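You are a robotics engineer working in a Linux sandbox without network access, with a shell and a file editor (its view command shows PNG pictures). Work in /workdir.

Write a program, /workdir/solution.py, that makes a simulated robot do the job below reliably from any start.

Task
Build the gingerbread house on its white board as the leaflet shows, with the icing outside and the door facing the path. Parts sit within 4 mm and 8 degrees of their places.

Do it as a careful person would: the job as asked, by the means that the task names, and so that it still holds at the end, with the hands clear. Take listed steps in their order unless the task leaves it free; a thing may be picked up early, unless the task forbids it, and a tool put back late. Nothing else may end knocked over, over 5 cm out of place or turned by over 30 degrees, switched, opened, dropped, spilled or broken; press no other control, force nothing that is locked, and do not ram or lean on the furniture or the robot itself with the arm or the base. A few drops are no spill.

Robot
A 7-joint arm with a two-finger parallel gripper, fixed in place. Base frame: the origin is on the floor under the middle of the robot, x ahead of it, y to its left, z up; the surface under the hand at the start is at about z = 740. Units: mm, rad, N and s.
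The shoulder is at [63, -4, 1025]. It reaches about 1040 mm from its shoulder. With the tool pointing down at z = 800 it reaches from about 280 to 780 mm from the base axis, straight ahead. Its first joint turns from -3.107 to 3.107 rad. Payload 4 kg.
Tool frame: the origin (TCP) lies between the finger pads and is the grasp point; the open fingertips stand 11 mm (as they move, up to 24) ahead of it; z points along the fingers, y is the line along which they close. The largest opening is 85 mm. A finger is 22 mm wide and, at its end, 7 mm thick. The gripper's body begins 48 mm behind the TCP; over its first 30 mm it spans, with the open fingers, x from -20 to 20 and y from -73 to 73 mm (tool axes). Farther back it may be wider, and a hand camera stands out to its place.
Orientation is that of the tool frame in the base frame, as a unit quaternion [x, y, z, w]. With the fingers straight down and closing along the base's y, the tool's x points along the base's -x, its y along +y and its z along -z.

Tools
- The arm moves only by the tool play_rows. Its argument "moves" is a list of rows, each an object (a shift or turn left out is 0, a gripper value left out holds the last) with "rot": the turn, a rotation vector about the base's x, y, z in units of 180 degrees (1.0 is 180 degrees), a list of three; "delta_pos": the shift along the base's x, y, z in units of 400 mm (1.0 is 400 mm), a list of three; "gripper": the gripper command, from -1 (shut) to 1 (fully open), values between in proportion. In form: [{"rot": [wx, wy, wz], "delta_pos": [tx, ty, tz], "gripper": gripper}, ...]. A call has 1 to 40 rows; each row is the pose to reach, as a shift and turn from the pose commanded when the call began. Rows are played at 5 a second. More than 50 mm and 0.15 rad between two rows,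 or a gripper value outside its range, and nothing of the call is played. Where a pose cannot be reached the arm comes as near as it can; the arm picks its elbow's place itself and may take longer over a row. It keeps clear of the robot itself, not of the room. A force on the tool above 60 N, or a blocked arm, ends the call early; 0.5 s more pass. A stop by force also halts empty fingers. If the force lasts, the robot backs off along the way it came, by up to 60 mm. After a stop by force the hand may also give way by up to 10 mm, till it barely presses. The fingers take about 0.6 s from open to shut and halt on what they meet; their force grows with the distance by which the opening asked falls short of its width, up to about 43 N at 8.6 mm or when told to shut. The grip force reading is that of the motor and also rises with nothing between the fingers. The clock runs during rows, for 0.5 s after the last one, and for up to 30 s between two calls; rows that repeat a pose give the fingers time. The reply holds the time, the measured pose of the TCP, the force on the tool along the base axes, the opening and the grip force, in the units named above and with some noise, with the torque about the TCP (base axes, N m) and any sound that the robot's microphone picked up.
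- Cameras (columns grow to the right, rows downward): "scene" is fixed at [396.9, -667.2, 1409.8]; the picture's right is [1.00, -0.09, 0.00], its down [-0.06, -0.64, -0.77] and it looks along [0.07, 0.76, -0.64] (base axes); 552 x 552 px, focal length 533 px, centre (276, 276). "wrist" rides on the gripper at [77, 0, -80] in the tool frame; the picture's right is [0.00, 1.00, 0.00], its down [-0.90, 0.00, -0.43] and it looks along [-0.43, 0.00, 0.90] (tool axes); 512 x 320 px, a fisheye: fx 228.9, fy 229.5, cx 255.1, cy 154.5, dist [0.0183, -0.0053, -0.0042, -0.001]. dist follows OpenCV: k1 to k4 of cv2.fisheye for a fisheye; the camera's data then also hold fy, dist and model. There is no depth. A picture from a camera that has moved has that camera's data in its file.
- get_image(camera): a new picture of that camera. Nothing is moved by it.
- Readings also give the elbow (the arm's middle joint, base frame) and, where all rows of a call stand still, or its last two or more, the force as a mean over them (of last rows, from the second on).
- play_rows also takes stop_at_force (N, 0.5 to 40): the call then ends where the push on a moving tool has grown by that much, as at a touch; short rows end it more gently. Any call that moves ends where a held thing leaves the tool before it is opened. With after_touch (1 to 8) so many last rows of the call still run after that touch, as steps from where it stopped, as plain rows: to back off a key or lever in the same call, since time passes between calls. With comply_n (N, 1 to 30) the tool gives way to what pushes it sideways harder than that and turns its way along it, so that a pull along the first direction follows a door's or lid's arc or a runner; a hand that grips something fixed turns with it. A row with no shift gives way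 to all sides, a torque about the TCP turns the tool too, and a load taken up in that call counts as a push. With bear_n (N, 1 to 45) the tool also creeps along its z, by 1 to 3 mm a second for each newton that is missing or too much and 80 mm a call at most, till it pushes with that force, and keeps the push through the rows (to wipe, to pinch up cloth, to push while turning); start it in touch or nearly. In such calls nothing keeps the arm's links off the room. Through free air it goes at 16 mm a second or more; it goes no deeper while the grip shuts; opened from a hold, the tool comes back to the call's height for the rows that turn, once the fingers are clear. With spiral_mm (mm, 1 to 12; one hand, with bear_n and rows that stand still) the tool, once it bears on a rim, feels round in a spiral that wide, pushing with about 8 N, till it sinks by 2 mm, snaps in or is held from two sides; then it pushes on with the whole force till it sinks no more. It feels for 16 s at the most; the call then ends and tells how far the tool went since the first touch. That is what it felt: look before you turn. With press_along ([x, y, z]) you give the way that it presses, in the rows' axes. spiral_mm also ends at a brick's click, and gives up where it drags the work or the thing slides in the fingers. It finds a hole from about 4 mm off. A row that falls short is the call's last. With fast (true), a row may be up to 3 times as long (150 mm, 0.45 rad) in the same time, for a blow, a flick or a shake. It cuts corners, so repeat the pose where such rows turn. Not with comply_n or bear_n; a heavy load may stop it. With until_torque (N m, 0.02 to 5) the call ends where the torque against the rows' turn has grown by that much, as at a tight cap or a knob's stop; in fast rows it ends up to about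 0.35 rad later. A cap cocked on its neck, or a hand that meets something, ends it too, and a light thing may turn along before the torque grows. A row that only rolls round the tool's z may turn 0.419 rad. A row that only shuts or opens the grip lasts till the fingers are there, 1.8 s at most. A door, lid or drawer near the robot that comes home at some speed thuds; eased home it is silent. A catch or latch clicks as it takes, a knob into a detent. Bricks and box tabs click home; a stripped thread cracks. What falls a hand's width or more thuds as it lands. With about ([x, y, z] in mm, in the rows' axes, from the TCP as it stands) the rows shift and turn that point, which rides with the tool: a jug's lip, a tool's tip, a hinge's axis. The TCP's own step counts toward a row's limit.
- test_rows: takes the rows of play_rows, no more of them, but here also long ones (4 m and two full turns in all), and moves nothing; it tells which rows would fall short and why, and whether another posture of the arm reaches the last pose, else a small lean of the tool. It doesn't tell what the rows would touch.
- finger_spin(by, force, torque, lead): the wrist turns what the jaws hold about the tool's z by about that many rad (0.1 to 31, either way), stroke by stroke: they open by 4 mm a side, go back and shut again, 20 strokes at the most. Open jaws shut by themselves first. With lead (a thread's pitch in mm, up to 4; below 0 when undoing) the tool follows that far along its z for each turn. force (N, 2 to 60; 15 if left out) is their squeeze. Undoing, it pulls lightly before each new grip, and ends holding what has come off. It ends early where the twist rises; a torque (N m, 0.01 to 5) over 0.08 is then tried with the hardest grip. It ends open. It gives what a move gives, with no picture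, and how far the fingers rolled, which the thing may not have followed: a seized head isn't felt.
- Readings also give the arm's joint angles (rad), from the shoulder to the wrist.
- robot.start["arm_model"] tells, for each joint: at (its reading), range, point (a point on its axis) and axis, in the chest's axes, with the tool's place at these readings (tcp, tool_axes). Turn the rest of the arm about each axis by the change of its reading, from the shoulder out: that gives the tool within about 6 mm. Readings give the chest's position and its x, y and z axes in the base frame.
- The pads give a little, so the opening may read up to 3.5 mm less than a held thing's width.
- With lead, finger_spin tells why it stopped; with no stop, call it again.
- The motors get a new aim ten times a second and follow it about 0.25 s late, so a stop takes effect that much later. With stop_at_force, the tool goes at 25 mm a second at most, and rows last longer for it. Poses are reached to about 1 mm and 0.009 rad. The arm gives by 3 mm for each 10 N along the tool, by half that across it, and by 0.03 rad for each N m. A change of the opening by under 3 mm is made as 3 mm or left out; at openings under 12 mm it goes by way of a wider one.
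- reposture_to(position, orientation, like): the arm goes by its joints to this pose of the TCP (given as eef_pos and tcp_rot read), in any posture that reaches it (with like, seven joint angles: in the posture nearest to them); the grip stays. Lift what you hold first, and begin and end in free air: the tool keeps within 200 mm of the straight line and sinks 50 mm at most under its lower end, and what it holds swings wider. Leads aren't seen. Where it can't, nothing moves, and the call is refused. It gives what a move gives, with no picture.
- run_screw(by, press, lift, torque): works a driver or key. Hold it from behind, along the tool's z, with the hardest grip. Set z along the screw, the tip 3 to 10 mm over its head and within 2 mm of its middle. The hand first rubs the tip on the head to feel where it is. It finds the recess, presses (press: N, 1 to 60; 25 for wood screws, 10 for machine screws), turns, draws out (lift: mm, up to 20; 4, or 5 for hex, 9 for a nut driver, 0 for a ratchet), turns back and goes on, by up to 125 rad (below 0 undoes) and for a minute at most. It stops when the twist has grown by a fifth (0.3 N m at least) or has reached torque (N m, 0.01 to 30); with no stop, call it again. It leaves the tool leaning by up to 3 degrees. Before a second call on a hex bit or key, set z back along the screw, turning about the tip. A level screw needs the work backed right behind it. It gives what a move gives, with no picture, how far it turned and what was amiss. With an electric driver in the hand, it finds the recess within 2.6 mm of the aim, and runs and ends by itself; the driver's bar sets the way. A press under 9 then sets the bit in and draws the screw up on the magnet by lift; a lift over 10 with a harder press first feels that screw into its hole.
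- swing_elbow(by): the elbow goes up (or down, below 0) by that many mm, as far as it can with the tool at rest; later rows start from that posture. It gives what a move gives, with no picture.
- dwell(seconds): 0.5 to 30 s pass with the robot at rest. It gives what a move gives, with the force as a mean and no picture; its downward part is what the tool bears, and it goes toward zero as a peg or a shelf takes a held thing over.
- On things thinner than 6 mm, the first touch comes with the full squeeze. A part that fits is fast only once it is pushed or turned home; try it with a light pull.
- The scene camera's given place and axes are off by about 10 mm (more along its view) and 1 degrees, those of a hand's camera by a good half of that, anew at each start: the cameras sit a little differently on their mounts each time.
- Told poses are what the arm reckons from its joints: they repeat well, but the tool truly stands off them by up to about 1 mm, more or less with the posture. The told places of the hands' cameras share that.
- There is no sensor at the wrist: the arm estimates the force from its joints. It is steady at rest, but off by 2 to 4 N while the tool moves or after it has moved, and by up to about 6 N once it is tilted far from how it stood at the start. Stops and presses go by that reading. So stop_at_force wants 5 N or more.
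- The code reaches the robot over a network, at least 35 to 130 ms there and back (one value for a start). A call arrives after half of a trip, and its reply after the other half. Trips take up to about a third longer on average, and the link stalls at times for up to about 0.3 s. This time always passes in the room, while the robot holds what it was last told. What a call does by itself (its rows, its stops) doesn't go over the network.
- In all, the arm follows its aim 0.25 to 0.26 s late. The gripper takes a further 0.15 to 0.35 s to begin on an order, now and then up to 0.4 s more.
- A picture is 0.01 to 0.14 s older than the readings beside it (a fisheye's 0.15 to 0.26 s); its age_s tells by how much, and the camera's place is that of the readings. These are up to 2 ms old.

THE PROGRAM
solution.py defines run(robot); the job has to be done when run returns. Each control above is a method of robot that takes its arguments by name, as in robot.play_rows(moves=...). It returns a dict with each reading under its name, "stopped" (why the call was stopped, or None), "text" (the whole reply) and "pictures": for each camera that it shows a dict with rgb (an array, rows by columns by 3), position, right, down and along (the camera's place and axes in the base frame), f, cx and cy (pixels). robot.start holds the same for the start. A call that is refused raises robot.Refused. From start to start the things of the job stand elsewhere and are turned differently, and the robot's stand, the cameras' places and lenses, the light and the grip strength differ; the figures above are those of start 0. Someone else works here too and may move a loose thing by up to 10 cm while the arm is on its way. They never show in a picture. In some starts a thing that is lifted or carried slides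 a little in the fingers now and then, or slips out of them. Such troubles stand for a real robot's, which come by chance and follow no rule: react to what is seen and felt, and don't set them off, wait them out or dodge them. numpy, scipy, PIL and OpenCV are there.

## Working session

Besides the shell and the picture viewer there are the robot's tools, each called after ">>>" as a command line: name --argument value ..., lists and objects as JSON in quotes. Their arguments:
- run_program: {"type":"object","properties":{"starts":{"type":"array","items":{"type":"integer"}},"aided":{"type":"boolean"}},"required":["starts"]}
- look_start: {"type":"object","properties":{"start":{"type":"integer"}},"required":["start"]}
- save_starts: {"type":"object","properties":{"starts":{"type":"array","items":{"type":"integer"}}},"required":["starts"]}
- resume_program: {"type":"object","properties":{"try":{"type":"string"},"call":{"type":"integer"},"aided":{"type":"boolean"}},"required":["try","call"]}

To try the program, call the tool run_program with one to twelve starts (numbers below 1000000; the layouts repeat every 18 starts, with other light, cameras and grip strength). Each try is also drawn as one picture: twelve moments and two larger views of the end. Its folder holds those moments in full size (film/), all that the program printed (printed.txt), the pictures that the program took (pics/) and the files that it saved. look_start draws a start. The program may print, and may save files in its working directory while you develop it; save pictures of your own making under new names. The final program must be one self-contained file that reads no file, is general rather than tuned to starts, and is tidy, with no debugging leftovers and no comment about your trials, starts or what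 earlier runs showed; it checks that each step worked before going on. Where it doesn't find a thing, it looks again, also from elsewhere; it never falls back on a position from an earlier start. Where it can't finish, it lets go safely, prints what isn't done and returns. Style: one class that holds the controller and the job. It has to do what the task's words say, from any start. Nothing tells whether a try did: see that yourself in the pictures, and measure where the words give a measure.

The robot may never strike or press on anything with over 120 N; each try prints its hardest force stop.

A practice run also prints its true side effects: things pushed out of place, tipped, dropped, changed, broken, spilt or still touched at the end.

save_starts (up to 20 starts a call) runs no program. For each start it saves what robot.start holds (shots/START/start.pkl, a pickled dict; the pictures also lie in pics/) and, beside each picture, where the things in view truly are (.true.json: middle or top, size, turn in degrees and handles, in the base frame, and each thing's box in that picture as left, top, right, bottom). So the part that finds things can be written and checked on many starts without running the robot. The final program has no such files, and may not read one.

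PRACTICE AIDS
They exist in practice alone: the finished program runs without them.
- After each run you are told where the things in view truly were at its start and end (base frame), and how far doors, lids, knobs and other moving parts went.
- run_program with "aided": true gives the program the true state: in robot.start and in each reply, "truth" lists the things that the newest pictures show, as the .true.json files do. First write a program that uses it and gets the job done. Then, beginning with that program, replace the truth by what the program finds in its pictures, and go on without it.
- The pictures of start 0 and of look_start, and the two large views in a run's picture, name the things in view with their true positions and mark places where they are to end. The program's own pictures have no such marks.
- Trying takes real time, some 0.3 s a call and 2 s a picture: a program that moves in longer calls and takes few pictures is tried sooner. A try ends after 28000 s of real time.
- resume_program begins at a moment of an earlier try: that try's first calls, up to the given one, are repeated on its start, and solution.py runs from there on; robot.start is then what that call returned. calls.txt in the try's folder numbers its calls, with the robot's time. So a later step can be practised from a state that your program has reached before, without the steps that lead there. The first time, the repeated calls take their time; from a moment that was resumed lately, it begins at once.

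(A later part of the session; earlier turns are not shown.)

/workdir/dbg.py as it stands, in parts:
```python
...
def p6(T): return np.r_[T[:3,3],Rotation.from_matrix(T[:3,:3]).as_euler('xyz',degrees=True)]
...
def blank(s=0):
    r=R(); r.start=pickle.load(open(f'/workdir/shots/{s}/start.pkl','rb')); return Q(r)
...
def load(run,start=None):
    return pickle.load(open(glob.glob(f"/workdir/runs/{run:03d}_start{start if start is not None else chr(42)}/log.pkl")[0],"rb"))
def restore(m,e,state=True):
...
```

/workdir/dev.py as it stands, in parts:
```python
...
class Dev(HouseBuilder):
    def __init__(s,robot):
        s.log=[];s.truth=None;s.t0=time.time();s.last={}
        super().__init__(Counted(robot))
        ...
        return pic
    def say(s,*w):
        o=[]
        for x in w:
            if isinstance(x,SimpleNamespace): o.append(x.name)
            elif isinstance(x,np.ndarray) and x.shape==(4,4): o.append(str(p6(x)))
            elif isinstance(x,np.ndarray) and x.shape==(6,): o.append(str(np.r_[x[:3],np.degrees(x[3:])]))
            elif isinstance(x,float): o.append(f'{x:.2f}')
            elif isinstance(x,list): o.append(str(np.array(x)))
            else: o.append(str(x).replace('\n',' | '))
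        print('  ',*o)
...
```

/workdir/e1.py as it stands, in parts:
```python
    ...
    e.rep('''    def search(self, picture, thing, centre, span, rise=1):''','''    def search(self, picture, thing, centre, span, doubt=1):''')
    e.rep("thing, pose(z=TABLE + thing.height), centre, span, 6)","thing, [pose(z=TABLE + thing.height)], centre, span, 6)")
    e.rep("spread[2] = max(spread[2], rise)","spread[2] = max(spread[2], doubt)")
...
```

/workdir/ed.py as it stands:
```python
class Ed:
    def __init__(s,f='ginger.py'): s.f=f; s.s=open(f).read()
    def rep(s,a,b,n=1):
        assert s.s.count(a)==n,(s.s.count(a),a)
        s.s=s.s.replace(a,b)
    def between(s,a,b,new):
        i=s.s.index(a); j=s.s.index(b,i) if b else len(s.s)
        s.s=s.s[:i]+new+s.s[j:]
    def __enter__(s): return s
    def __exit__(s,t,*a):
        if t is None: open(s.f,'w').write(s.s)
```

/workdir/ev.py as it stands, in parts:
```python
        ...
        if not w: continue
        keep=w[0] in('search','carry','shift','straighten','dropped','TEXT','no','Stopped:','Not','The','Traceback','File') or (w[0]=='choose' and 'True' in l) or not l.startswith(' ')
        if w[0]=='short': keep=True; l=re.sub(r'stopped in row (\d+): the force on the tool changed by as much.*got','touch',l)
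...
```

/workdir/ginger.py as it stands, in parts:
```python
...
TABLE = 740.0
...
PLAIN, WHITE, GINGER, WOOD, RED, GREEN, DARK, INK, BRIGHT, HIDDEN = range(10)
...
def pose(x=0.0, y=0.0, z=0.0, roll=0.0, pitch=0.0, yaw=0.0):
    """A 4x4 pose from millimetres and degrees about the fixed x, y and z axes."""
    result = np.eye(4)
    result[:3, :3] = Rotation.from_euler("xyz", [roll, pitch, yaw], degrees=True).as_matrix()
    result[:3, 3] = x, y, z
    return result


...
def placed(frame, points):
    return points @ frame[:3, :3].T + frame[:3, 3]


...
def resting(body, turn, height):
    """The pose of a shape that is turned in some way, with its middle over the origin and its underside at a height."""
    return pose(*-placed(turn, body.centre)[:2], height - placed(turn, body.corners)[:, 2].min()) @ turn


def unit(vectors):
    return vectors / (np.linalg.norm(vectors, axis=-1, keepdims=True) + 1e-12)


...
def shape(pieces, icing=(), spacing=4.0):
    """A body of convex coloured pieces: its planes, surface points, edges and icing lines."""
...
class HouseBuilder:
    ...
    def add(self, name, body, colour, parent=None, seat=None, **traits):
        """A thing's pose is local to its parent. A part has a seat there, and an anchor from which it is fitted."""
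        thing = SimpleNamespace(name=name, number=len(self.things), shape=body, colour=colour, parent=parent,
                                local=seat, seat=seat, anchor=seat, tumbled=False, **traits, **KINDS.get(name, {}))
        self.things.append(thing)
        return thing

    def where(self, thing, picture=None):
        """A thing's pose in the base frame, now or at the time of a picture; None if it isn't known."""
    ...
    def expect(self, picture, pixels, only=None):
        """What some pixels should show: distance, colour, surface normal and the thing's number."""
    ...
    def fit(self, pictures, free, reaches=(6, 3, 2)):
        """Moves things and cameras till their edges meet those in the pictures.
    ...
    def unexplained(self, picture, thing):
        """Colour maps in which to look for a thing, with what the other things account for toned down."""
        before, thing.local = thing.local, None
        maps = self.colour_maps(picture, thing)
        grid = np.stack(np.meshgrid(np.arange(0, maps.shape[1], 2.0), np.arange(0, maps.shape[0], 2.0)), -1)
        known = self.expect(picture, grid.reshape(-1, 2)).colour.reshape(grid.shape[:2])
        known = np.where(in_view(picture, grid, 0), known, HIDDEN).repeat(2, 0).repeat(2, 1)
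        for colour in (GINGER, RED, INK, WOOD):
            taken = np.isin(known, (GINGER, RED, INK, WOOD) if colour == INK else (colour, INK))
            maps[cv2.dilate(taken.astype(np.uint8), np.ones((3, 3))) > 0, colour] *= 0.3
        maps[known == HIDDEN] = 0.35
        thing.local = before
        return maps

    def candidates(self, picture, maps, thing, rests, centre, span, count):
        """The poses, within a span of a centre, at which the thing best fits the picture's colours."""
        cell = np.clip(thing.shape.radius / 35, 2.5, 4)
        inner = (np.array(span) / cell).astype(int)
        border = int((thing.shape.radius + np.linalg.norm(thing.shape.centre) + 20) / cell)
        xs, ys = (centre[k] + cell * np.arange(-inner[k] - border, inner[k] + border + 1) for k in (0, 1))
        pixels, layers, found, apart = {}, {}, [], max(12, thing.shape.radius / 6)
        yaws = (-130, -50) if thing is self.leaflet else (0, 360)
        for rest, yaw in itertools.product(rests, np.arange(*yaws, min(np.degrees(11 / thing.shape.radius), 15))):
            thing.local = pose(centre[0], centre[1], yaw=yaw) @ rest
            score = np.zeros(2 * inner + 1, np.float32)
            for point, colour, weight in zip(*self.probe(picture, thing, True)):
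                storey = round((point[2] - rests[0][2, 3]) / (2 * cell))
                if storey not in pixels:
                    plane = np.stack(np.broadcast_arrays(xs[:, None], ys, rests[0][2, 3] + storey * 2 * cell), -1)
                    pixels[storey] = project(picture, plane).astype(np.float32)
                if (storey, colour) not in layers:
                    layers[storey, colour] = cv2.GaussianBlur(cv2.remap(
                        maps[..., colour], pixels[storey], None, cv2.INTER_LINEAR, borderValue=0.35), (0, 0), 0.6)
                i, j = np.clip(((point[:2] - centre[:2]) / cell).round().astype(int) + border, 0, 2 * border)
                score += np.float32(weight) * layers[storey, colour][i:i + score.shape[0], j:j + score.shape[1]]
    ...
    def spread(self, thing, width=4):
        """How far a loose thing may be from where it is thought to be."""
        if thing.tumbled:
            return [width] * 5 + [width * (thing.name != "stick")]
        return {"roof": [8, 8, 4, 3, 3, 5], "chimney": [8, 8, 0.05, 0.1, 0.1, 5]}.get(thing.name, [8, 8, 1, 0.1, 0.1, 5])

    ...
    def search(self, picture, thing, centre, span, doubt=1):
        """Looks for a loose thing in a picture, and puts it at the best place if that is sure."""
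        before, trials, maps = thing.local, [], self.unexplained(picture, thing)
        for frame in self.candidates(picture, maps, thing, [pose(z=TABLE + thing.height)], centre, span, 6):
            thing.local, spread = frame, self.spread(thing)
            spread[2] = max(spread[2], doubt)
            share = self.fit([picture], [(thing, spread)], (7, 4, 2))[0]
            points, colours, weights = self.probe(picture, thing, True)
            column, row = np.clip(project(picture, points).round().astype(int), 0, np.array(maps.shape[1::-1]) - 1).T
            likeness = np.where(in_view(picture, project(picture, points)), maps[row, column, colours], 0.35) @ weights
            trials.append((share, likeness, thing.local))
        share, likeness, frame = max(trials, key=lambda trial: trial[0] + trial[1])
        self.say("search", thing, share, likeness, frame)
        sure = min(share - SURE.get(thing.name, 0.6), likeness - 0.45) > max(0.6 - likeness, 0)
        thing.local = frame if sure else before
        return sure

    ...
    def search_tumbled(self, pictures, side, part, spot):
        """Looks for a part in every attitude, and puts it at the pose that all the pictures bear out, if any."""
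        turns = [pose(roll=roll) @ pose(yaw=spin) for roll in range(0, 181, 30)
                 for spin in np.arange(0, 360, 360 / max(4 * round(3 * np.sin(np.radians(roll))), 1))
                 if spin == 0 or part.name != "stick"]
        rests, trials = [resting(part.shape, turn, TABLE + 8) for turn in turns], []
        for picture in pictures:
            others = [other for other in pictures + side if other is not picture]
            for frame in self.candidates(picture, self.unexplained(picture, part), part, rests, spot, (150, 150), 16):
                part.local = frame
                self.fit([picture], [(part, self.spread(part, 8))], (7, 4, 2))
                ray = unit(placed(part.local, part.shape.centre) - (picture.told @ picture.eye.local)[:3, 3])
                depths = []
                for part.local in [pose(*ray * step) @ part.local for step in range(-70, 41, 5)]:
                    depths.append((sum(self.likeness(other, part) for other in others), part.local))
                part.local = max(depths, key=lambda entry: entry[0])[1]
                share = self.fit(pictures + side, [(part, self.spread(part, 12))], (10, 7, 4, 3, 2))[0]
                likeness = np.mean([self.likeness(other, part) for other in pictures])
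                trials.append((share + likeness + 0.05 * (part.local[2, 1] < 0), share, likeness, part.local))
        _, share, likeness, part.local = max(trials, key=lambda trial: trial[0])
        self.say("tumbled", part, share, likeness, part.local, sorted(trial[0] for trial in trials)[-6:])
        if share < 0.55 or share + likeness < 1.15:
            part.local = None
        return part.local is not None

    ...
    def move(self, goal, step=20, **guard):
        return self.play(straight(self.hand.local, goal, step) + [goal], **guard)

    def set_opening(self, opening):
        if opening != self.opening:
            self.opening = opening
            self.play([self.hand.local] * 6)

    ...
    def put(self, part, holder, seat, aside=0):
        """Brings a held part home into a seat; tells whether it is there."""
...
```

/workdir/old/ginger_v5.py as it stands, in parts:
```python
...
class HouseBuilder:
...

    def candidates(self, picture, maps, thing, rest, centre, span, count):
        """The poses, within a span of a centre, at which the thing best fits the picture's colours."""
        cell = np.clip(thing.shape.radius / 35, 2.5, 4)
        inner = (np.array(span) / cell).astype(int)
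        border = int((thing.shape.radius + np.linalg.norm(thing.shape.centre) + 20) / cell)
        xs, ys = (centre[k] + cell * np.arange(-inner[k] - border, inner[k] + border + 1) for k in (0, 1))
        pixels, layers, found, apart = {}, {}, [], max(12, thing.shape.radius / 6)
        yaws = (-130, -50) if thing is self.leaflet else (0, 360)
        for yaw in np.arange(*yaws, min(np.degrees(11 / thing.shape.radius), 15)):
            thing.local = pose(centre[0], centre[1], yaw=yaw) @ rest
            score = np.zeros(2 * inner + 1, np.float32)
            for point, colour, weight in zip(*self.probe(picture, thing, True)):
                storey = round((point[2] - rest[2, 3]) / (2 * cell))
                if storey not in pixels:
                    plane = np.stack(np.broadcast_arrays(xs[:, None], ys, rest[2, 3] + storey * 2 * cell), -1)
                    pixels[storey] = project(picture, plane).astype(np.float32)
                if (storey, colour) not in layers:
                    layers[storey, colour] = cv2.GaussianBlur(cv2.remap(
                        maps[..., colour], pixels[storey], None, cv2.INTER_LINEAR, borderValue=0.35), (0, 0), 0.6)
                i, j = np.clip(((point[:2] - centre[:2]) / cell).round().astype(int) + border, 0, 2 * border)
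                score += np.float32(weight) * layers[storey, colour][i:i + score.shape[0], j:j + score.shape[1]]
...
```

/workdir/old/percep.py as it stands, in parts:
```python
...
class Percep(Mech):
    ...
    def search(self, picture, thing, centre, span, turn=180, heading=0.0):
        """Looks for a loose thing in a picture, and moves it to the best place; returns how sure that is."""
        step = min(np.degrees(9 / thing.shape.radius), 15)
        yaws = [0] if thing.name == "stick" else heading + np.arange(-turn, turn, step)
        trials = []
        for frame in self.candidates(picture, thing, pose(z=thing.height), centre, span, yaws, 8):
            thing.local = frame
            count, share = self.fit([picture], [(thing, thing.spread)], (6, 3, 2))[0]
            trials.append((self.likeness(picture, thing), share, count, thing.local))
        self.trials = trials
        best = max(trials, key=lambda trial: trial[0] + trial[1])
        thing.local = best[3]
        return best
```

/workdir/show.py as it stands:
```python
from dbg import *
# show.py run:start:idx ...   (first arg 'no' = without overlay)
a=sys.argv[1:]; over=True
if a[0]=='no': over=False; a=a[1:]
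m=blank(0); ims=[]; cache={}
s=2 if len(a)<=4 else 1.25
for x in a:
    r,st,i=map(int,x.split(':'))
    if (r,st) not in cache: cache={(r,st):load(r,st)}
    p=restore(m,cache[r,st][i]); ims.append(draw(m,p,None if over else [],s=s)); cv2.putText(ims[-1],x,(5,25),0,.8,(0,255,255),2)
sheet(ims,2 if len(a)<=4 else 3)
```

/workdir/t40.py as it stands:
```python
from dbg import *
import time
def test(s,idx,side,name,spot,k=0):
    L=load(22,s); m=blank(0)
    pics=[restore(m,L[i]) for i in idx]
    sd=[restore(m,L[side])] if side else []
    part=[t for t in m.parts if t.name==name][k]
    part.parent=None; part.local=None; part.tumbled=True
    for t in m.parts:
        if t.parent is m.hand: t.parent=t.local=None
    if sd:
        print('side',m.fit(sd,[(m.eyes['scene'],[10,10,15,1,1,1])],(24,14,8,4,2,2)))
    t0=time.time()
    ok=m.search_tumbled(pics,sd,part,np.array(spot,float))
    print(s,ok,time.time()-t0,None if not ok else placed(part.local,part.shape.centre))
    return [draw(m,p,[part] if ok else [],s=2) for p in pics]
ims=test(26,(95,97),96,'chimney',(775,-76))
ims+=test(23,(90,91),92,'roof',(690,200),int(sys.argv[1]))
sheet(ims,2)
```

View /workdir/v/a.png

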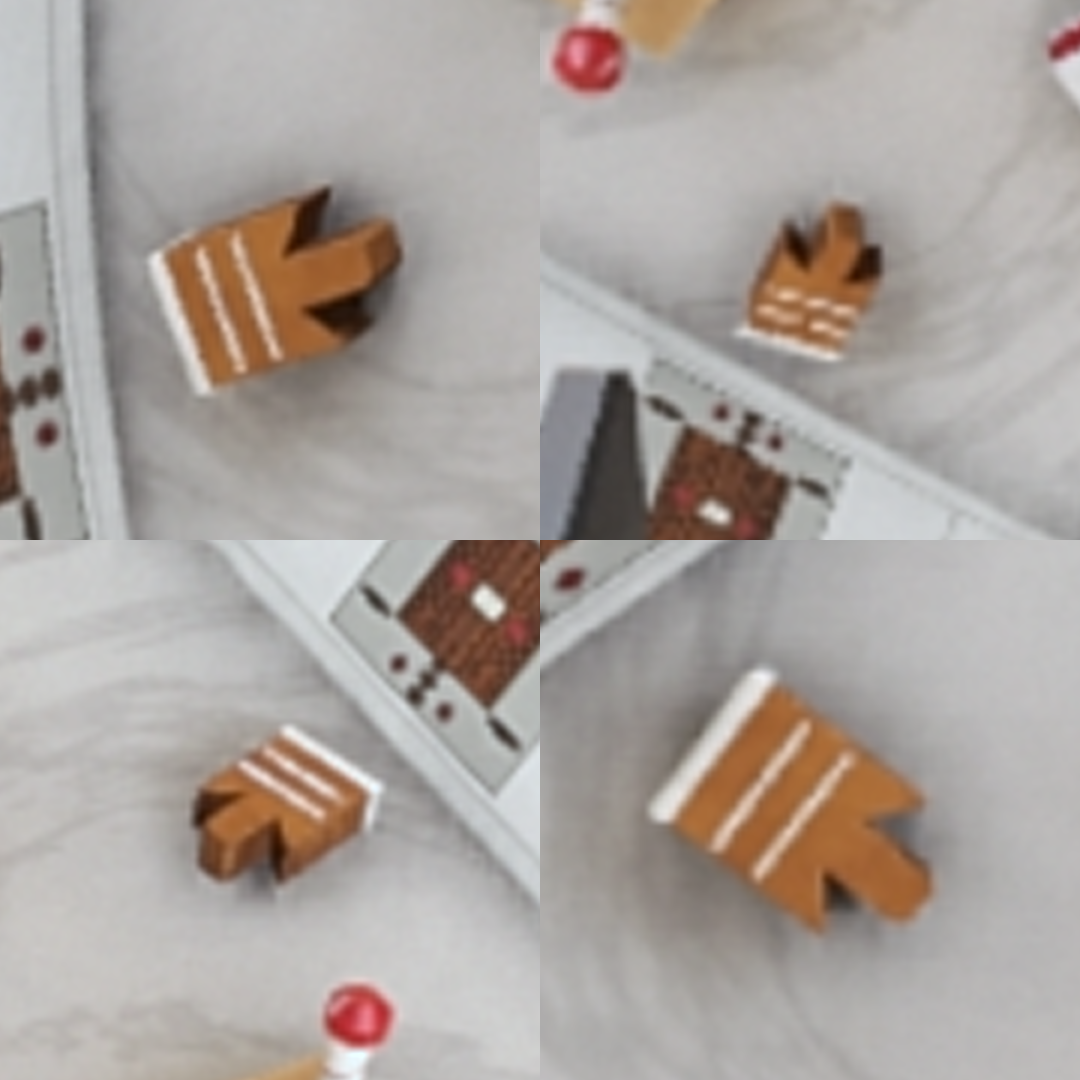

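```bash
cd /workdir; cat > t41.py <<'E'
from dbg import *
import time
L=load(22,26); m=blank(0)
pics=[restore(m,L[i]) for i in (95,97)]
sd=[restore(m,L[96])]
part=m.chimney
part.parent=None; part.local=None; part.tumbled=True
m.fit(sd,[(m.eyes['scene'],[10,10,15,1,1,1])],(24,14,8,4,2,2))
turns = [pose(roll=roll) @ pose(yaw=spin) for roll in range(0, 181, 30)
         for spin in np.arange(0, 360, 360 / max(4 * round(3 * np.sin(np.radians(roll))), 1))]
print(len(turns))
rests=[resting(part.shape, turn, TABLE + 8) for turn in turns]
spot=np.array([775,-76.])
for picture in pics:
    others = [other for other in pics + sd if other is not picture]
    for frame in m.candidates(picture, m.unexplained(picture, part), part, rests, spot, (150, 150), 16):
        part.local = frame
        l0=m.likeness(picture,part)
        s0=m.fit([picture], [(part, m.spread(part, 8))], (7, 4, 2))[0]
        f1=part.local
        ray = unit(placed(part.local, part.shape.centre) - (picture.told @ picture.eye.local)[:3, 3])
        depths = []
        for part.local in [pose(*ray * step) @ part.local for step in range(-70, 41, 5)]:
            depths.append((sum(m.likeness(other, part) for other in others), part.local))
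        part.local = max(depths, key=lambda entry: entry[0])[1]
        share = m.fit(pics + sd, [(part, m.spread(part, 12))], (10, 7, 4, 3, 2))[0]
        likeness = np.mean([m.likeness(other, part) for other in pics])
        print(p6(frame),'%.2f %.2f'%(l0,s0),p6(part.local),'%.2f %.2f'%(share,likeness))
    print()
# truth-ish
for yaw in range(0,360,15):
    part.local=pose(812,-62,yaw=yaw)@resting(part.shape,pose(roll=90),TABLE)
    l=[m.likeness(p,part) for p in pics]
    if min(l)>.8:
        s=m.fit(pics + sd, [(part, m.spread(part, 12))], (10, 7, 4, 3, 2))[0]
        print(yaw,l,s,p6(part.local),[m.likeness(p,part) for p in pics])
E
python t41.py
```

```text
46
[744.65 -86.35 752.    30.     0.   -45.  ] 0.86 0.01 [737.76 -79.09 711.49  41.97  -3.71 -52.76] 0.06 0.84
[762.15 -11.35 752.    30.     0.   -45.  ] 0.87 0.16 [779.96   3.28 738.16  43.98  -7.6  -53.24] 0.16 0.81
[764.65  23.65 752.    30.     0.   -45.  ] 0.81 0.18 [761.68  58.45 691.87  18.24 -11.05 -34.12] 0.42 1.00
[719.65 -98.85 750.     0.   -30.    45.  ] 0.86 0.04 [719.61 -85.61 709.82  -5.38 -31.45  39.74] 0.05 0.84
[742.15 -96.35 750.     0.   -30.    45.  ] 0.89 0.04 [754.48 -87.87 713.4   -5.43 -27.97  61.97] 0.07 0.93
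[752.15 -36.35 750.     0.   -30.    45.  ] 0.86 0.34 [759.86 -24.09 709.41   8.84 -34.78  22.66] 0.19 0.91
[739.65 -91.35 752.   -30.     0.   135.  ] 0.83 0.02 [735.73 -80.99 710.2  -38.67   4.98 128.68] 0.07 0.84
[762.15 -16.35 752.   -30.     0.   135.  ] 0.89 0.02 [795.12  32.89 728.53 -55.29   0.46 130.2 ] 0.26 0.75
[762.15   6.15 752.   -30.     0.   135.  ] 0.83 0.13 [779.91  22.93 713.83 -28.35   8.83 134.3 ] 0.21 0.80
[ 727.15  -96.35  750.      0.     30.   -135.  ] 0.86 0.03 [ 724.91  -83.94  711.05    6.43   31.84 -142.31] 0.04 0.83
[ 754.65  -31.35  750.      0.     30.   -135.  ] 0.87 0.35 [ 778.63  -14.05  716.44   15.33   45.96 -122.6 ] 0.32 0.83
[ 762.15   -8.85  750.      0.     30.   -135.  ] 0.86 0.06 [ 779.18   17.77  710.74   -3.35   21.9  -145.22] 0.17 0.86
[766.82  10.83 752.    30.     0.   -60.  ] 0.83 0.16 [800.72  26.92 704.96  22.76 -25.17 -22.21] 0.27 0.88
[817.07 -47.13 764.68  90.    30.   -15.  ] 0.93 0.40 [827.63 -29.73 740.54  63.27  44.15  -8.08] 0.65 0.75
[805.43 -42.13 764.68  90.    30.    15.  ] 0.89 0.46 [805.24 -44.24 734.86  50.52   3.1    9.65] 0.46 0.66
[797.93 -39.63 765.6   75.    90.     0.  ] 0.90 0.53 [ 807.33  -25.15  743.89 -141.45   70.61  165.49] 0.64 0.66

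[807.84 -74.88 789.75 123.69 -25.66 -91.1 ] 0.95 0.58 [839.87 -51.78 767.17 120.33 -24.02 -86.41] 0.46 0.50
[ 807.84  -74.88  789.75 -123.69   25.66   88.9 ] 0.93 0.58 [ 843.33  -49.14  760.3  -114.11   11.41  102.88] 0.53 0.56
[799.32 -65.53 792.44 139.11 -48.59 -70.89] 0.92 0.48 [826.2  -41.99 754.9  116.65 -53.49 -57.91] 0.43 0.86
[ 799.32  -60.53  792.44 -139.11   48.59  109.11] 0.92 0.46 [ 826.74  -43.74  756.73 -116.92   29.47  118.6 ] 0.41 0.86
[ 795.    -51.2   767.79  -90.     60.   -180.  ] 0.92 0.50 [ 822.55  -35.66  742.86 -107.21   45.96  133.1 ] 0.46 0.82
[804.32 -63.03 789.75 123.69  25.66 -13.9 ] 0.91 0.38 [822.78 -38.82 751.84 103.74  12.7  -24.32] 0.37 0.84
[783.85 -52.36 765.6   60.    90.     0.  ] 0.91 0.55 [ 804.66  -26.78  747.94 -151.9    67.93  158.84] 0.61 0.65
[807.98 -76.68 792.44 139.11  48.59 -19.11] 0.92 0.55 [837.47 -59.61 749.07  85.8   82.54 -74.26] 0.44 0.67
[ 807.84  -79.88  790.54 -180.     60.     15.  ] 0.92 0.51 [ 836.7   -64.91  750.63 -122.8    65.72   49.72] 0.52 0.70
[810.   -48.7  764.68  90.    30.    -0.  ] 0.90 0.51 [824.57 -27.09 744.83  77.66  48.19   7.79] 0.60 0.77
[ 806.72  -66.78  789.75 -123.69   25.66  118.9 ] 0.91 0.46 [ 829.41  -49.06  757.   -121.58   23.21  106.25] 0.47 0.91
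[793.62 -55.66 790.54 180.    60.    75.  ] 0.91 0.65 [ 829.12  -40.76  751.52 -129.13   75.92   89.54] 0.43 0.60
[802.93 -42.13 757.1   90.     0.    15.  ] 0.90 0.54 [820.28 -22.98 726.85  79.65 -37.15  24.44] 0.57 0.72
[807.07 -54.63 767.79  90.   -60.   -15.  ] 0.89 0.56 [826.7  -41.78 754.61 116.08 -51.9  -58.74] 0.44 0.84
[806.72 -66.78 789.75 123.69 -25.66 -61.1 ] 0.90 0.46 [829.   -49.64 757.65 121.6  -21.89 -73.54] 0.48 0.90
[774.22 -84.28 756.97   0.   -60.    45.  ] 0.87 0.30 [817.09 -36.62 709.01 -41.1  -61.88 119.51] 0.50 0.43

0 [np.float64(0.844640152625129), np.float64(0.8383882771664546)] 0.4966200991437585 [811.76 -29.04 729.02  80.65  -8.15  15.27] [np.float64(0.7710910641871486), np.float64(0.7545981580746012)]
15 [np.float64(0.8519410231755702), np.float64(0.8856304132981794)] 0.5482207323362559 [809.3  -25.18 741.86  96.61 -16.55  24.56] [np.float64(0.7763579356999261), np.float64(0.7711945378377985)]
105 [np.float64(0.8365117922608719), np.float64(0.878340697905818)] 0.935302734375 [786.88 -70.65 746.94  89.26  -0.25 112.96] [np.float64(0.861181436222203), np.float64(0.8734257193386994)]<sys>:0: UserWarning: Gimbal lock detected. Setting third angle to zero since it is not possible to uniquely determine all angles.
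```

```bash
cd /workdir; cat > e2.py <<'E'
from ed import Ed
with Ed() as e:
    e.rep("def candidates(self, picture, maps, thing, rests, centre, span, count):","def candidates(self, picture, maps, thing, rest, centre, span, count):")
    e.rep("for rest, yaw in itertools.product(rests, np.arange(*yaws, min(np.degrees(11 / thing.shape.radius), 15))):","for yaw in np.arange(*yaws, min(np.degrees(11 / thing.shape.radius), 15)):")
    e.rep("rests[0][2, 3]","rest[2, 3]",2)
    e.rep("thing, [pose(z=TABLE + thing.height)], centre","thing, pose(z=TABLE + thing.height), centre")
    e.rep('''        known = self.expect(picture, grid.reshape(-1, 2)).colour.reshape(grid.shape[:2])
''','''        seen = self.expect(picture, grid.reshape(-1, 2))
        known = np.where(thing.tumbled & (seen.owner == self.leaflet.number), INK, seen.colour).reshape(grid.shape[:2])
''')
    e.between("        rests, trials = [resting(part.shape, turn, TABLE + 8)","                ray = unit(placed(part.local",'''        trials = []
        for picture in pictures:
            others, guesses = [other for other in pictures + side if other is not picture], []
            maps = self.unexplained(picture, part)
            for rest in [resting(part.shape, turn, TABLE + 8) for turn in turns]:
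                for part.local in self.candidates(picture, maps, part, rest, spot, (150, 150), 5):
                    share = self.fit([picture], [(part, self.spread(part, 8))], (6, 3, 2))[0]
                    guesses.append((share + self.likeness(picture, part), part.local))
            for _, part.local in sorted(guesses, key=lambda guess: -guess[0])[:12]:
''')
E
python e2.py; python t40.py 0
```

```text
side [np.float64(0.9062091977368343)]
   tumbled chimney 0.94 0.90 [786.75 -70.71 747.12 -89.26  -0.4  -67.39] [1.89 1.89 1.89 1.89 1.89 1.89]
26 True 31.476685285568237 [811.95 -60.21 747.47]
side [np.float64(0.8777253196116918)]
   tumbled roof 0.86 0.90 [ 743.99  244.77  779.14 -125.39   -0.45  126.66] [1.8  1.81 1.81 1.81 1.81 1.81]
23 True 62.573004961013794 [736.01 238.9  772.35]
```

```bash
cd /workdir; cat > e3.py <<'E'
from ed import Ed
with Ed('dev.py') as e:
    e.rep("    def say(s,*w):",'''    def put(s,part,holder,seat,aside=0):
        cfg=s.cfg
        if holder is s.board and part.name in cfg.get('kinds',[]) and part.number not in s.hit:
            s.hit.add(part.number)
            a=s.rng.uniform(0,6.28); r=s.rng.uniform(0,cfg.get('side',0)); h=s.rng.uniform(50,75)
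            s.say('SABOTAGE',part,r,h)
            s.move(pose(z=h)@s.hand.local,20)
            if r>.1: s.move(pose(r*np.cos(a),r*np.sin(a))@s.hand.local,20)
            o=s.opening; s.set_opening(min(part.grasp.gap+8,85)); s.move(pose(z=15)@s.hand.local,20); s.set_opening(o)
        return super().put(part,holder,seat,aside)
    def say(s,*w):''')
    e.rep("        s.log=[];","        s.cfg=json.load(open('/workdir/sabotage.json')) if os.path.exists('/workdir/sabotage.json') else {}; s.hit=set(); s.rng=np.random.default_rng()\n        s.log=[];")
with Ed('ev.py') as e:
    e.rep("'search','carry'","'SABOTAGE','tumbled','relax','search','carry'")
E
python e3.py; echo '["022_start26", 86]' > resume.json; cat dev_wrapper.py; diff dev_wrapper.py solution.py; ls runs | tail -15
```

```text
import sys
sys.path.insert(0,'/workdir')
from dev import run
021_start33
021_start34
021_start35
022_start19
022_start20
022_start21
022_start23
022_start25
022_start26
022_start27
022_start30
022_start31
022_start32
022_start36
022_start37
```

>>> resume_program --try "022_start26" --call 187 --aided true

```text
start 26: the program ran to its end; ended at 1280 s after 616 calls; force stops 0; side effects: none; picture: runs/023_start26/film.png
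truly, at the start (base frame, mm): slotted house board middle [617.0, 65.0, 750.0], turned 82.0 degrees; gingerbread window gable middle [727.0, 317.0, 807.0], turned -101.0 degrees; gingerbread door gable middle [668.0, 328.0, 807.0], turned -101.0 degrees; gingerbread wall middle [609.0, 340.0, 783.0], turned -101.0 degrees; gingerbread roof middle [679.0, -262.0, 768.0], turned -82.0 degrees; gingerbread fir tree middle [499.0, 404.0, 784.0], turned -101.0 degrees; peppermint stick middle [755.0, -191.0, 781.0], turned -82.0 degrees; gingerbread wall middle [550.0, 351.0, 783.0], turned -101.0 degrees; gingerbread roof middle [535.0, -261.0, 768.0], turned -28.0 degrees; gingerbread fir tree middle [484.0, 321.0, 784.0], turned -101.0 degrees; peppermint stick middle [771.0, -310.0, 781.0], turned -82.0 degrees; gingerbread chimney middle [775.0, -76.0, 767.0], turned 118.0 degrees; roof rack middle [639.0, -268.0, 748.0], turned -82.0 degrees; wall rack middle [609.0, 340.0, 748.0], turned -101.0 degrees
truly, at the end (base frame, mm): slotted house board middle [617.0, 65.0, 750.0], turned 82.0 degrees; gingerbread window gable middle [546.0, 75.0, 811.0], turned -98.0 degrees; gingerbread door gable middle [652.0, 59.0, 811.0], turned 82.0 degrees; gingerbread wall middle [591.0, 17.0, 787.0], turned -8.0 degrees; gingerbread roof middle [604.0, 109.0, 851.0], turned 172.0 degrees; gingerbread fir tree middle [685.0, 155.0, 788.0], turned 82.0 degrees; peppermint stick middle [691.0, 17.0, 785.0], turned 142.0 degrees; gingerbread roof middle [591.0, 25.0, 851.0], turned -8.0 degrees; gingerbread fir tree middle [656.0, -41.0, 788.0], turned 81.0 degrees; peppermint stick middle [701.0, 88.0, 785.0], turned 156.0 degrees; gingerbread chimney middle [597.0, 67.0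, 882.0], turned -98.0 degrees; leaflet middle [957.0, 73.0, 873.0], turned -86.0 degrees; roof rack middle [639.0, -267.0, 748.0], turned -82.0 degrees; wall rack middle [609.0, 340.0, 748.0], turned -101.0 degrees
The house is built.
```

```bash
cd /workdir; python ev.py 23 26
```

```text
===== runs/023_start26/dev.txt
                            carry chimney 10.50 
#4 c199 t=320 take          TEXT 201 stopped in row 5: the held thing left the tool; the commanded pose is now the measured one
                            short stopped in row 5: the held thing left the tool; the commanded pose is now the measured one [ 0.2 -0.1 -0.2] [-198. 85.3 -79.36 -6.83 0.35 36.44
#6 c202 t=322 approach      dropped chimney
#8 c208 t=347 rummage       tumbled chimney 0.98 0.78 [755.71 -88.47 747.56 -87.24 0.42 65.34] [1.46 1.47 1.65 1.76 1.76 1.82]
                            carry chimney 72.26 
#23 c235 t=416 put          relax [ 2.2 -1.9 4.9] [-0.28 -0.48 2.49 -0.01 -0.24 -0.17]
#25 c242 t=427 release      carry chimney 97.92 
#38 c267 t=473 put          short touch [ 2.3 -0.3 -1. ] [-12.91 -0.32 14.35 0.22 -0.26 -0.21]
#40 c271 t=478 sink         sunk chimney [-0.04 0.35 18.52 0.21 0.17 -0.32] [ 2.3 -0.3 -1. ]
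                            relax [ 2. -0.2 6.1] [-3.06 1.09 3.02 -0.01 -0.22 0.3 ]
                            short touch [ 2. -0.3 0.2] [-12.87 0.15 14.12 0.2 -0.34 0.37]
#42 c276 t=486 sink         sunk chimney [-0.24 0.64 18.31 0.1 -0.42 0.36] [ 2. -0.3 0.2]
                            relax [1.5 2.5 7.8] [-3.39 1.72 3.05 -0.57 -0.21 0.07]
                            short touch [3.2 0.5 0.5] [-13.47 0.28 13.64 -0.21 -0.23 0.09]
#44 c281 t=494 sink         sunk chimney [-0.38 1.55 18.2 0.07 0.08 0.28] [3.2 0.5 0.5]
#48 c289 t=502 put          short touch [ 0.1 -0.5 -0.3] [-13.01 0.24 14.71 -0.22 -0.73 0.03]
#50 c293 t=507 sink         sunk chimney [-0.34 -0.58 18.63 0.77 0.24 0.41] [ 0.1 -0.5 -0.3]
                            relax [0.9 1.3 6. ] [-3.09 1.03 3.09 -0.03 0.07 -0. ]
                            short touch [ 0.5 0.4 -0.6] [-13.2 0.22 14.35 0.07 -0.04 0.04]
#52 c298 t=515 sink         sunk chimney [-0.2 -0.25 18.54 0.24 0.06 -0.08] [ 0.5 0.4 -0.6]
                            relax [0.6 1.8 5.7] [-2.98 1.64 3.22 -0.2 0.03 -0.02]
                            short touch [ 1.8 -1.4 -0.6] [-13.15 0.1 14.3 -0.38 -0.2 -0.22]
#54 c303 t=523 sink         sunk chimney [-0.24 0.49 17.95 0.35 0.42 0.22] [ 1.8 -1.4 -0.6]
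#58 c311 t=531 put          short touch [ 1.6 -0.6 -1.2] [-12.52 -0.04 13.5 -0.11 -0.55 -0.3 ]
#60 c315 t=536 sink         sunk chimney [-0.28 0.39 17.97 0.63 0.54 -0.12] [ 1.6 -0.6 -1.2]
                            relax [1.9 0.1 5.9] [-3.61 1.09 2.8 0.04 -0.11 -0.15]
                            short touch [ 3.2 -0.8 -0.9] [-13.13 0.18 13.83 0.06 0.25 -0.14]
#62 c320 t=544 sink         sunk chimney [-0.17 0.69 17.53 -0.43 0.11 -0.07] [ 3.2 -0.8 -0.9]
                            relax [2.5 1.4 5.3] [-3.66 1.87 2.76 -0.13 -0.31 0.16]
                            short touch [ 2. 0.5 -1.5] [-13.79 0.11 12.51 0.03 -0.43 0.34]
#64 c325 t=552 sink         sunk chimney [-0.18 1.66 17.3 0.57 -0.17 0.31] [ 2. 0.5 -1.5]
#68 c333 t=560 put          short touch [ 0.9 -0.2 -1.7] [-13.11 0.13 13.34 -0.25 -0.65 -0.19]
#70 c337 t=565 sink         sunk chimney [-0.21 0.15 17.72 0.79 0.37 -0. ] [ 0.9 -0.2 -1.7]
                            relax [1.1 1.7 5.2] [-3.03 1.14 2.95 0.07 -0.12 0.22]
                            short touch [ 2.4 -0.5 -2.4] [-12.36 0.29 13.54 0.23 -0.24 0.41]
#72 c342 t=572 sink         sunk chimney [-0.2 0.41 17.5 0.29 -0.39 0.09] [ 2.4 -0.5 -2.4]
                            relax [2.9 1.5 4.4] [-3.09 2.21 3.23 -0.25 -0.01 -0.05]
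                            short touch [ 1.9 0.3 -2.5] [-12.77 0.48 13.36 0.04 -0.06 -0.19]
#74 c347 t=580 sink         sunk chimney [-0.37 1.33 17.2 -0.07 0.01 -0.17] [ 1.9 0.3 -2.5]
#82 c365 t=612 release      carry chimney 100.20 
#95 c389 t=646 put          short touch [ 1.8 -1.5 -1.5] [-13.98 0.31 14.32 0.41 -0.3 -0.26]
#97 c393 t=652 sink         sunk chimney [ 0.41 0.61 18.7 0.22 -0.09 -0.3 ] [ 1.8 -1.5 -1.5]
                            relax [ 2.5 -1.6 4.8] [-2.61 0.72 3.29 -0.06 -0.33 0.12]
                            short touch [ 2.5 -1.2 -0.3] [-12.76 0.09 15.04 -0.28 -0.46 0.02]
#99 c398 t=660 sink         sunk chimney [ 0.14 0.49 18.79 0.19 0.1 0.15] [ 2.5 -1.2 -0.3]
                            relax [ 1.8 -1.2 6.3] [-2.38 2.02 3.57 0.04 -0.26 0.29]
                            short touch [ 2.9 -1.6 0.7] [-11.81 0.63 15.16 0.08 -0.48 0.44]
#101 c403 t=668 sink        sunk chimney [-0.18 -0.21 19.44 0.7 -0.3 0.18] [ 2.9 -1.6 0.7]
#105 c411 t=677 put         short touch [ 2.6 -0.1 -1.3] [-15.5 0.16 14.83 0.21 -0.37 -0.01]
#107 c415 t=681 sink        sunk chimney [ 0.02 0.32 20.23 0.57 -0.11 -0.3 ] [ 2.6 -0.1 -1.3]
                            relax [2.5 0.7 4.7] [-2.93 1.02 2.55 -0.45 -0.36 0.1 ]
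                            short touch [ 1.8 0. -1. ] [-14.3 0.34 15.13 -0.56 -0.5 0.05]
#109 c420 t=689 sink        sunk chimney [-0.24 0.67 19.86 0.55 0.37 0.48] [ 1.8 0. -1. ]
                            relax [1.5 1.8 3.7] [-3.44 1.94 2.69 -0.12 0.06 0.12]
                            short touch [ 2.2 -0.2 -1.4] [-14.48 0.88 14.53 0.23 -0.22 0.13]
#111 c425 t=698 sink        sunk chimney [-0.08 -0.18 19.55 -0.96 -0.35 0.23] [ 2.2 -0.2 -1.4]
#115 c433 t=706 put         short touch [ 2.1 -1.6 -1.1] [-15.18 0.39 14.37 0.07 -0.17 -0.07]
#117 c437 t=711 sink        sunk chimney [-0.12 0.68 20.07 0.26 -0.04 -0.52] [ 2.1 -1.6 -1.1]
                            relax [ 1.9 -0.7 4.7] [-3.52 1.25 2.64 -0.08 -0.38 -0.09]
                            short touch [ 1.6 -0.9 -1.8] [-15.19 0.55 13.73 -0.17 -0.73 -0.25]
#119 c442 t=719 sink        sunk chimney [-0.38 1.04 18.72 0.1 0.2 -0.21] [ 1.6 -0.9 -1.8]
                            relax [2.5 1.1 4.2] [-3.35 2.02 3. -0.21 0.05 0.22]
                            short touch [ 2.6 -0.2 -2.2] [-14.4 0.85 13.79 -0.1 0.42 0.02]
#121 c447 t=727 sink        sunk chimney [-0.32 0.74 18.57 -0. 0.01 0.14] [ 2.6 -0.2 -2.2]
#125 c455 t=735 put         short touch [ 2.4 -0.4 -1.1] [-14.02 -0.12 13.04 -0.05 -0.51 -0.03]
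#127 c459 t=740 sink        sunk chimney [-0.03 0.29 18.53 0.63 0.03 0.4 ] [ 2.4 -0.4 -1.1]
                            relax [ 2.5 -0.3 4.5] [-2.97 0.98 3.03 -0.07 -0.29 -0.31]
                            short touch [ 3. -1.6 -2.1] [-13.43 0.47 13.86 -0.01 -0.19 -0.41]
#129 c464 t=748 sink        sunk chimney [-0.09 -0.05 18.2 -0.36 0.22 -0.46] [ 3. -1.6 -2.1]
                            relax [1.8 0.5 5.4] [-3.22 1.75 2.95 -0.26 -0.23 -0.15]
                            short touch [ 2.2 -0.7 -0.7] [-13.21 0.36 13.82 -0.31 -0.33 -0.05]
#131 c469 t=756 sink        sunk chimney [-0.22 0.03 18.16 0.2 0.29 0.17] [ 2.2 -0.7 -0.7]
#139 c486 t=784 release     carry chimney 101.72 
#152 c510 t=819 put         short touch [2.5 0.2 0. ] [-14.47 0.11 15.02 -0.21 -0.38 -0.01]
#154 c514 t=824 sink        sunk chimney [ 0.25 0.25 19.99 0.34 0.13 0.29] [2.5 0.2 0. ]
                            relax [0.8 1.5 7.2] [-3.42 0.77 3.04 0.11 0.09 -0.18]
                            short touch [ 1.9 1.2 -0.2] [-13.88 0.14 15.81 0.42 -0.04 -0.06]
#156 c519 t=831 sink        sunk chimney [ 0.15 0.58 19.87 -0.06 -0.2 -0.43] [ 1.9 1.2 -0.2]
                            relax [1. 1.6 5.2] [-2.83 1.37 3.23 -0.34 -0.29 -0.07]
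                            short touch [ 1. -0.9 -0.4] [-13.97 -0.08 15.27 -0.41 -0.28 -0.22]
#158 c524 t=839 sink        sunk chimney [-0.13 0.94 19.96 0.18 0.5 0.14] [ 1. -0.9 -0.4]
#162 c532 t=847 put         short touch [ 2.1 -1.8 -1.3] [-15.01 0.33 15.17 0.18 -0.25 -0.11]
#164 c536 t=851 sink        sunk chimney [-0.05 0.89 19.9 0.28 0.26 -0.07] [ 2.1 -1.8 -1.3]
                            relax [ 2.8 -1.1 6.2] [-2.9 1. 3.34 0.02 -0.26 -0.07]
                            short touch [ 3. 0. -0.7] [-13.6 0.03 15.81 -0.2 -0.39 -0.17]
#166 c541 t=859 sink        sunk chimney [ 0.08 0.26 19.76 0.41 0.3 -0.15] [ 3. 0. -0.7]
                            relax [2.6 0.7 5.7] [-2.77 1.72 3.14 -0.04 -0.12 0.01]
                            short touch [ 2.3 -2.3 -0.1] [-13.51 0.33 15.64 0.26 -0.03 -0.12]
#168 c546 t=867 sink        sunk chimney [ 0.2 -0.05 19.8 -0.06 -0.1 -0.16] [ 2.3 -2.3 -0.1]
#172 c554 t=875 put         short touch [ 1.6 -1.1 -1.4] [-14.64 -0.32 15.16 -0.26 -0.41 -0.14]
#174 c558 t=879 sink        sunk chimney [ 0.1 0.64 19.8 0.54 0.49 0.11] [ 1.6 -1.1 -1.4]
                            relax [ 2.4 -0.6 5.7] [-3.15 0.83 2.81 -0.09 -0.14 0.19]
                            short touch [ 3.2 -1.7 -0.6] [-13.72 0.31 15.38 0.06 -0.14 0.12]
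#176 c563 t=887 sink        sunk chimney [ 0.01 0.64 19.02 -0.1 -0.18 -0.24] [ 3.2 -1.7 -0.6]
                            relax [3.9 1.4 4.3] [-3.17 1.54 2.73 -0.38 -0.36 -0. ]
                            short touch [ 2.7 -0.3 0.3] [-13.55 0.2 14.31 -0.39 -0.47 -0.01]
#178 c568 t=895 sink        sunk chimney [ 0.19 1.05 18.94 0.5 0.23 0.24] [ 2.7 -0.3 0.3]
#182 c576 t=903 put         short touch [ 2.4 -1.1 -1.6] [-14.26 0.08 14.57 0.12 -0.66 -0.38]
#184 c580 t=908 sink        sunk chimney [ 0.13 0.53 19.25 0.9 0.26 -0.34] [ 2.4 -1.1 -1.6]
                            relax [ 2.5 -0.8 4.7] [-2.92 0.96 3. -0.1 0.11 0.48]
                            short touch [ 3.2 -0.8 -1.1] [-13.15 0.55 15.25 -0.08 0.32 0.48]
#186 c585 t=916 sink        sunk chimney [ 0.04 0.03 18.7 -0.38 -0.29 0.13] [ 3.2 -0.8 -1.1]
                            relax [4.2 0.7 5.3] [-2.79 1.73 3.15 -0.3 -0.45 0.35]
                            short touch [ 3.3 -0.7 -1.8] [-12.88 0.34 14.15 -0.13 -0.71 0.16]
#188 c590 t=924 sink        sunk chimney [-0.22 1.18 18.09 1.26 0.05 0.44] [ 3.3 -0.7 -1.8]
#194 c602 t=945 put         short touch [ 4. -0.3 -1.7] [ 2.98 -0.23 2.53 -0.07 -0.02 0.07]
#198 c610 t=956 release     carry chimney 102.89 
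#213 c640 t=1001 release    carry tree 3.54 
#227 c670 t=1051 release    carry tree 3.90 
#241 c701 t=1108 release    carry stick 15.61 
#253 c726 t=1161 put        relax [ 0.2 -2.4 3.9] [-0.66 -0.01 2.11 0.1 -0.12 0.27]
#255 c733 t=1170 release    carry stick 14.34 
#267 c756 t=1202 put        relax [-0.8 -1.7 6.3] [-4.3 -0.32 5.34 0.08 -0.61 -0.07]
#269 c761 t=1208 sink       sunk stick [ 1.54 2.36 9.75 0.82 -0.68 -0.11] [-0.6 -1.7 0.2]
#271 c767 t=1218 release    carry stick 25.49 
#287 c801 t=1278 inspect   The house is built.
```

```bash
cd /workdir; grep -n "carry\|gripped\|entry" runs/023_start26/dev.txt | cut -c1-220 | head -40; sed -n '/^#9 /,/^#42 /p' runs/023_start26/dev.txt | grep -v "side\|track" | cut -c1-200
```

```text
1:   carry chimney 10.50 [  2.43   0.    61.79 180.   -10.   180.  ] [598.53  67.02 853.61  -0.06  -0.34  81.55]
8:   gripped chimney 18.30 24.90 [-0.02 -0.13 -0.41 -0.08  0.2   0.38]
27:   carry chimney 72.26 [   0.    -16.09   40.78 -180.     87.24  -90.  ] [ 519.3 -100.7  749.1  -90.     0.   135. ]
37:   gripped chimney 35.10 24.60 [ 0.65  0.07 -1.42 -0.77 -2.16 -0.16]
56:   entry chimney [ -0.19 -27.97   0.22   0.16   0.17   0.04]
62:   carry chimney 97.92 [  0.   -17.14  48.48 180.   -44.11  90.  ] [599.21  67.37 854.02  -0.02  -0.11  81.7 ]
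69:   gripped chimney 34.40 24.80 [ 0.69 -0.05 -0.2   0.44 -2.55  0.44]
91:   entry chimney [ 0.36  0.51 27.   -0.67  0.56  0.38]
125:   entry chimney [-0.3   0.21 26.69 -0.48  0.65 -0.2 ]
159:   entry chimney [ 0.76  0.7  27.4  -0.05 -0.64  0.33]
193:   entry chimney [-0.01  0.39 27.34 -0.64  0.21  0.19]
229:   entry chimney [ -0.76 -27.6   -1.02   0.95   0.53   0.15]
234:   carry chimney 100.20 [  0.   -17.13  48.5  180.   -44.05  90.  ] [597.39  66.82 855.55  -0.14  -0.45  81.94]
241:   gripped chimney 34.40 24.60 [-0.35  0.41 -0.55  1.98 -3.08  0.77]
263:   entry chimney [ 0.3   0.74 28.29 -0.08  0.27 -0.48]
297:   entry chimney [ 0.14  0.32 27.48 -0.13  0.62 -0.05]
331:   entry chimney [-0.16 -0.2  27.47 -0.39 -0.03  0.44]
365:   entry chimney [ 0.22 -0.32 27.85 -0.3   0.16  0.19]
401:   entry chimney [  0.16 -26.9   -0.39   1.25   0.39   0.32]
406:   carry chimney 101.72 [ -0.   -17.08  48.59 180.   -43.72  90.  ] [596.2   67.   854.9   -0.84  -0.47  81.87]
413:   gripped chimney 34.40 24.60 [-0.04 -0.27 -0.99  1.29 -3.02  0.74]
435:   entry chimney [ 0.05  1.49 25.96  1.83  0.28  0.32]
469:   entry chimney [-0.68  0.58 27.01 -0.31  0.93  0.45]
503:   entry chimney [-0.35  0.09 27.23 -0.42 -0.79 -0.3 ]
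537:   entry chimney [-0.32  0.04 28.   -0.44  0.68  0.28]
573:   entry chimney [ -0.16 -29.32   0.87   0.43   0.49   2.16]
584:   carry chimney 102.89 [  -0.    -17.1    48.56 -180.    -43.82   90.  ] [595.42  67.19 855.01  -1.13  -0.48  81.87]
591:   gripped chimney 34.40 24.70 [ 0.44  0.19 -0.32  1.35 -3.24  1.05]
613:   entry chimney [ 0.35  0.12 26.24 -0.4   0.17  0.13]
626:   carry tree 3.54 [ -0.   0.  58. 180.   0. 180.] [655.57 -39.74 759.91  -0.91  -0.41  81.79]
634:   gripped tree 6.90 24.80 [ 0.68 -0.07  0.86 -0.13  0.05  0.19]
656:   entry tree [ 0.14  0.   13.32 -0.17 -0.22  0.18]
670:   carry tree 3.90 [ -0.   0.  58. 180.   0. 180.] [685.37 153.52 763.23  -0.81  -0.68  81.12]
678:   gripped tree 6.90 24.40 [ 0.11 -0.58 -0.48 -0.14 -0.09  0.41]
701:   entry tree [-0.26 -0.54 15.41 -0.41 -0.03  0.3 ]
717:   carry stick 15.61 [  -2.26   -1.3    76.27  180.     10.   -150.  ] [689.    18.42 750.63  -0.66   0.16  81.5 ]
725:   gripped stick 16.40 6.20 [-0.25  0.38  0.94  0.08  0.08 -0.26]
749:   entry stick [-0.03 -1.27 12.93 -0.11  0.5   0.24]
767:   carry stick 14.34 [ -2.57  -4.44  75.6  180.   -20.    60.  ] [ 754.37 -190.16  746.87    0.02    0.07  -82.58]
776:   gripped stick 16.40 6.20 [-0.77 -0.06 -0.21 -0.03  0.19  0.61]
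```

```bash
cd /workdir; python show.py 23:26:13 23:26:22 23:26:38 23:26:40
```

```text
(no output)
```

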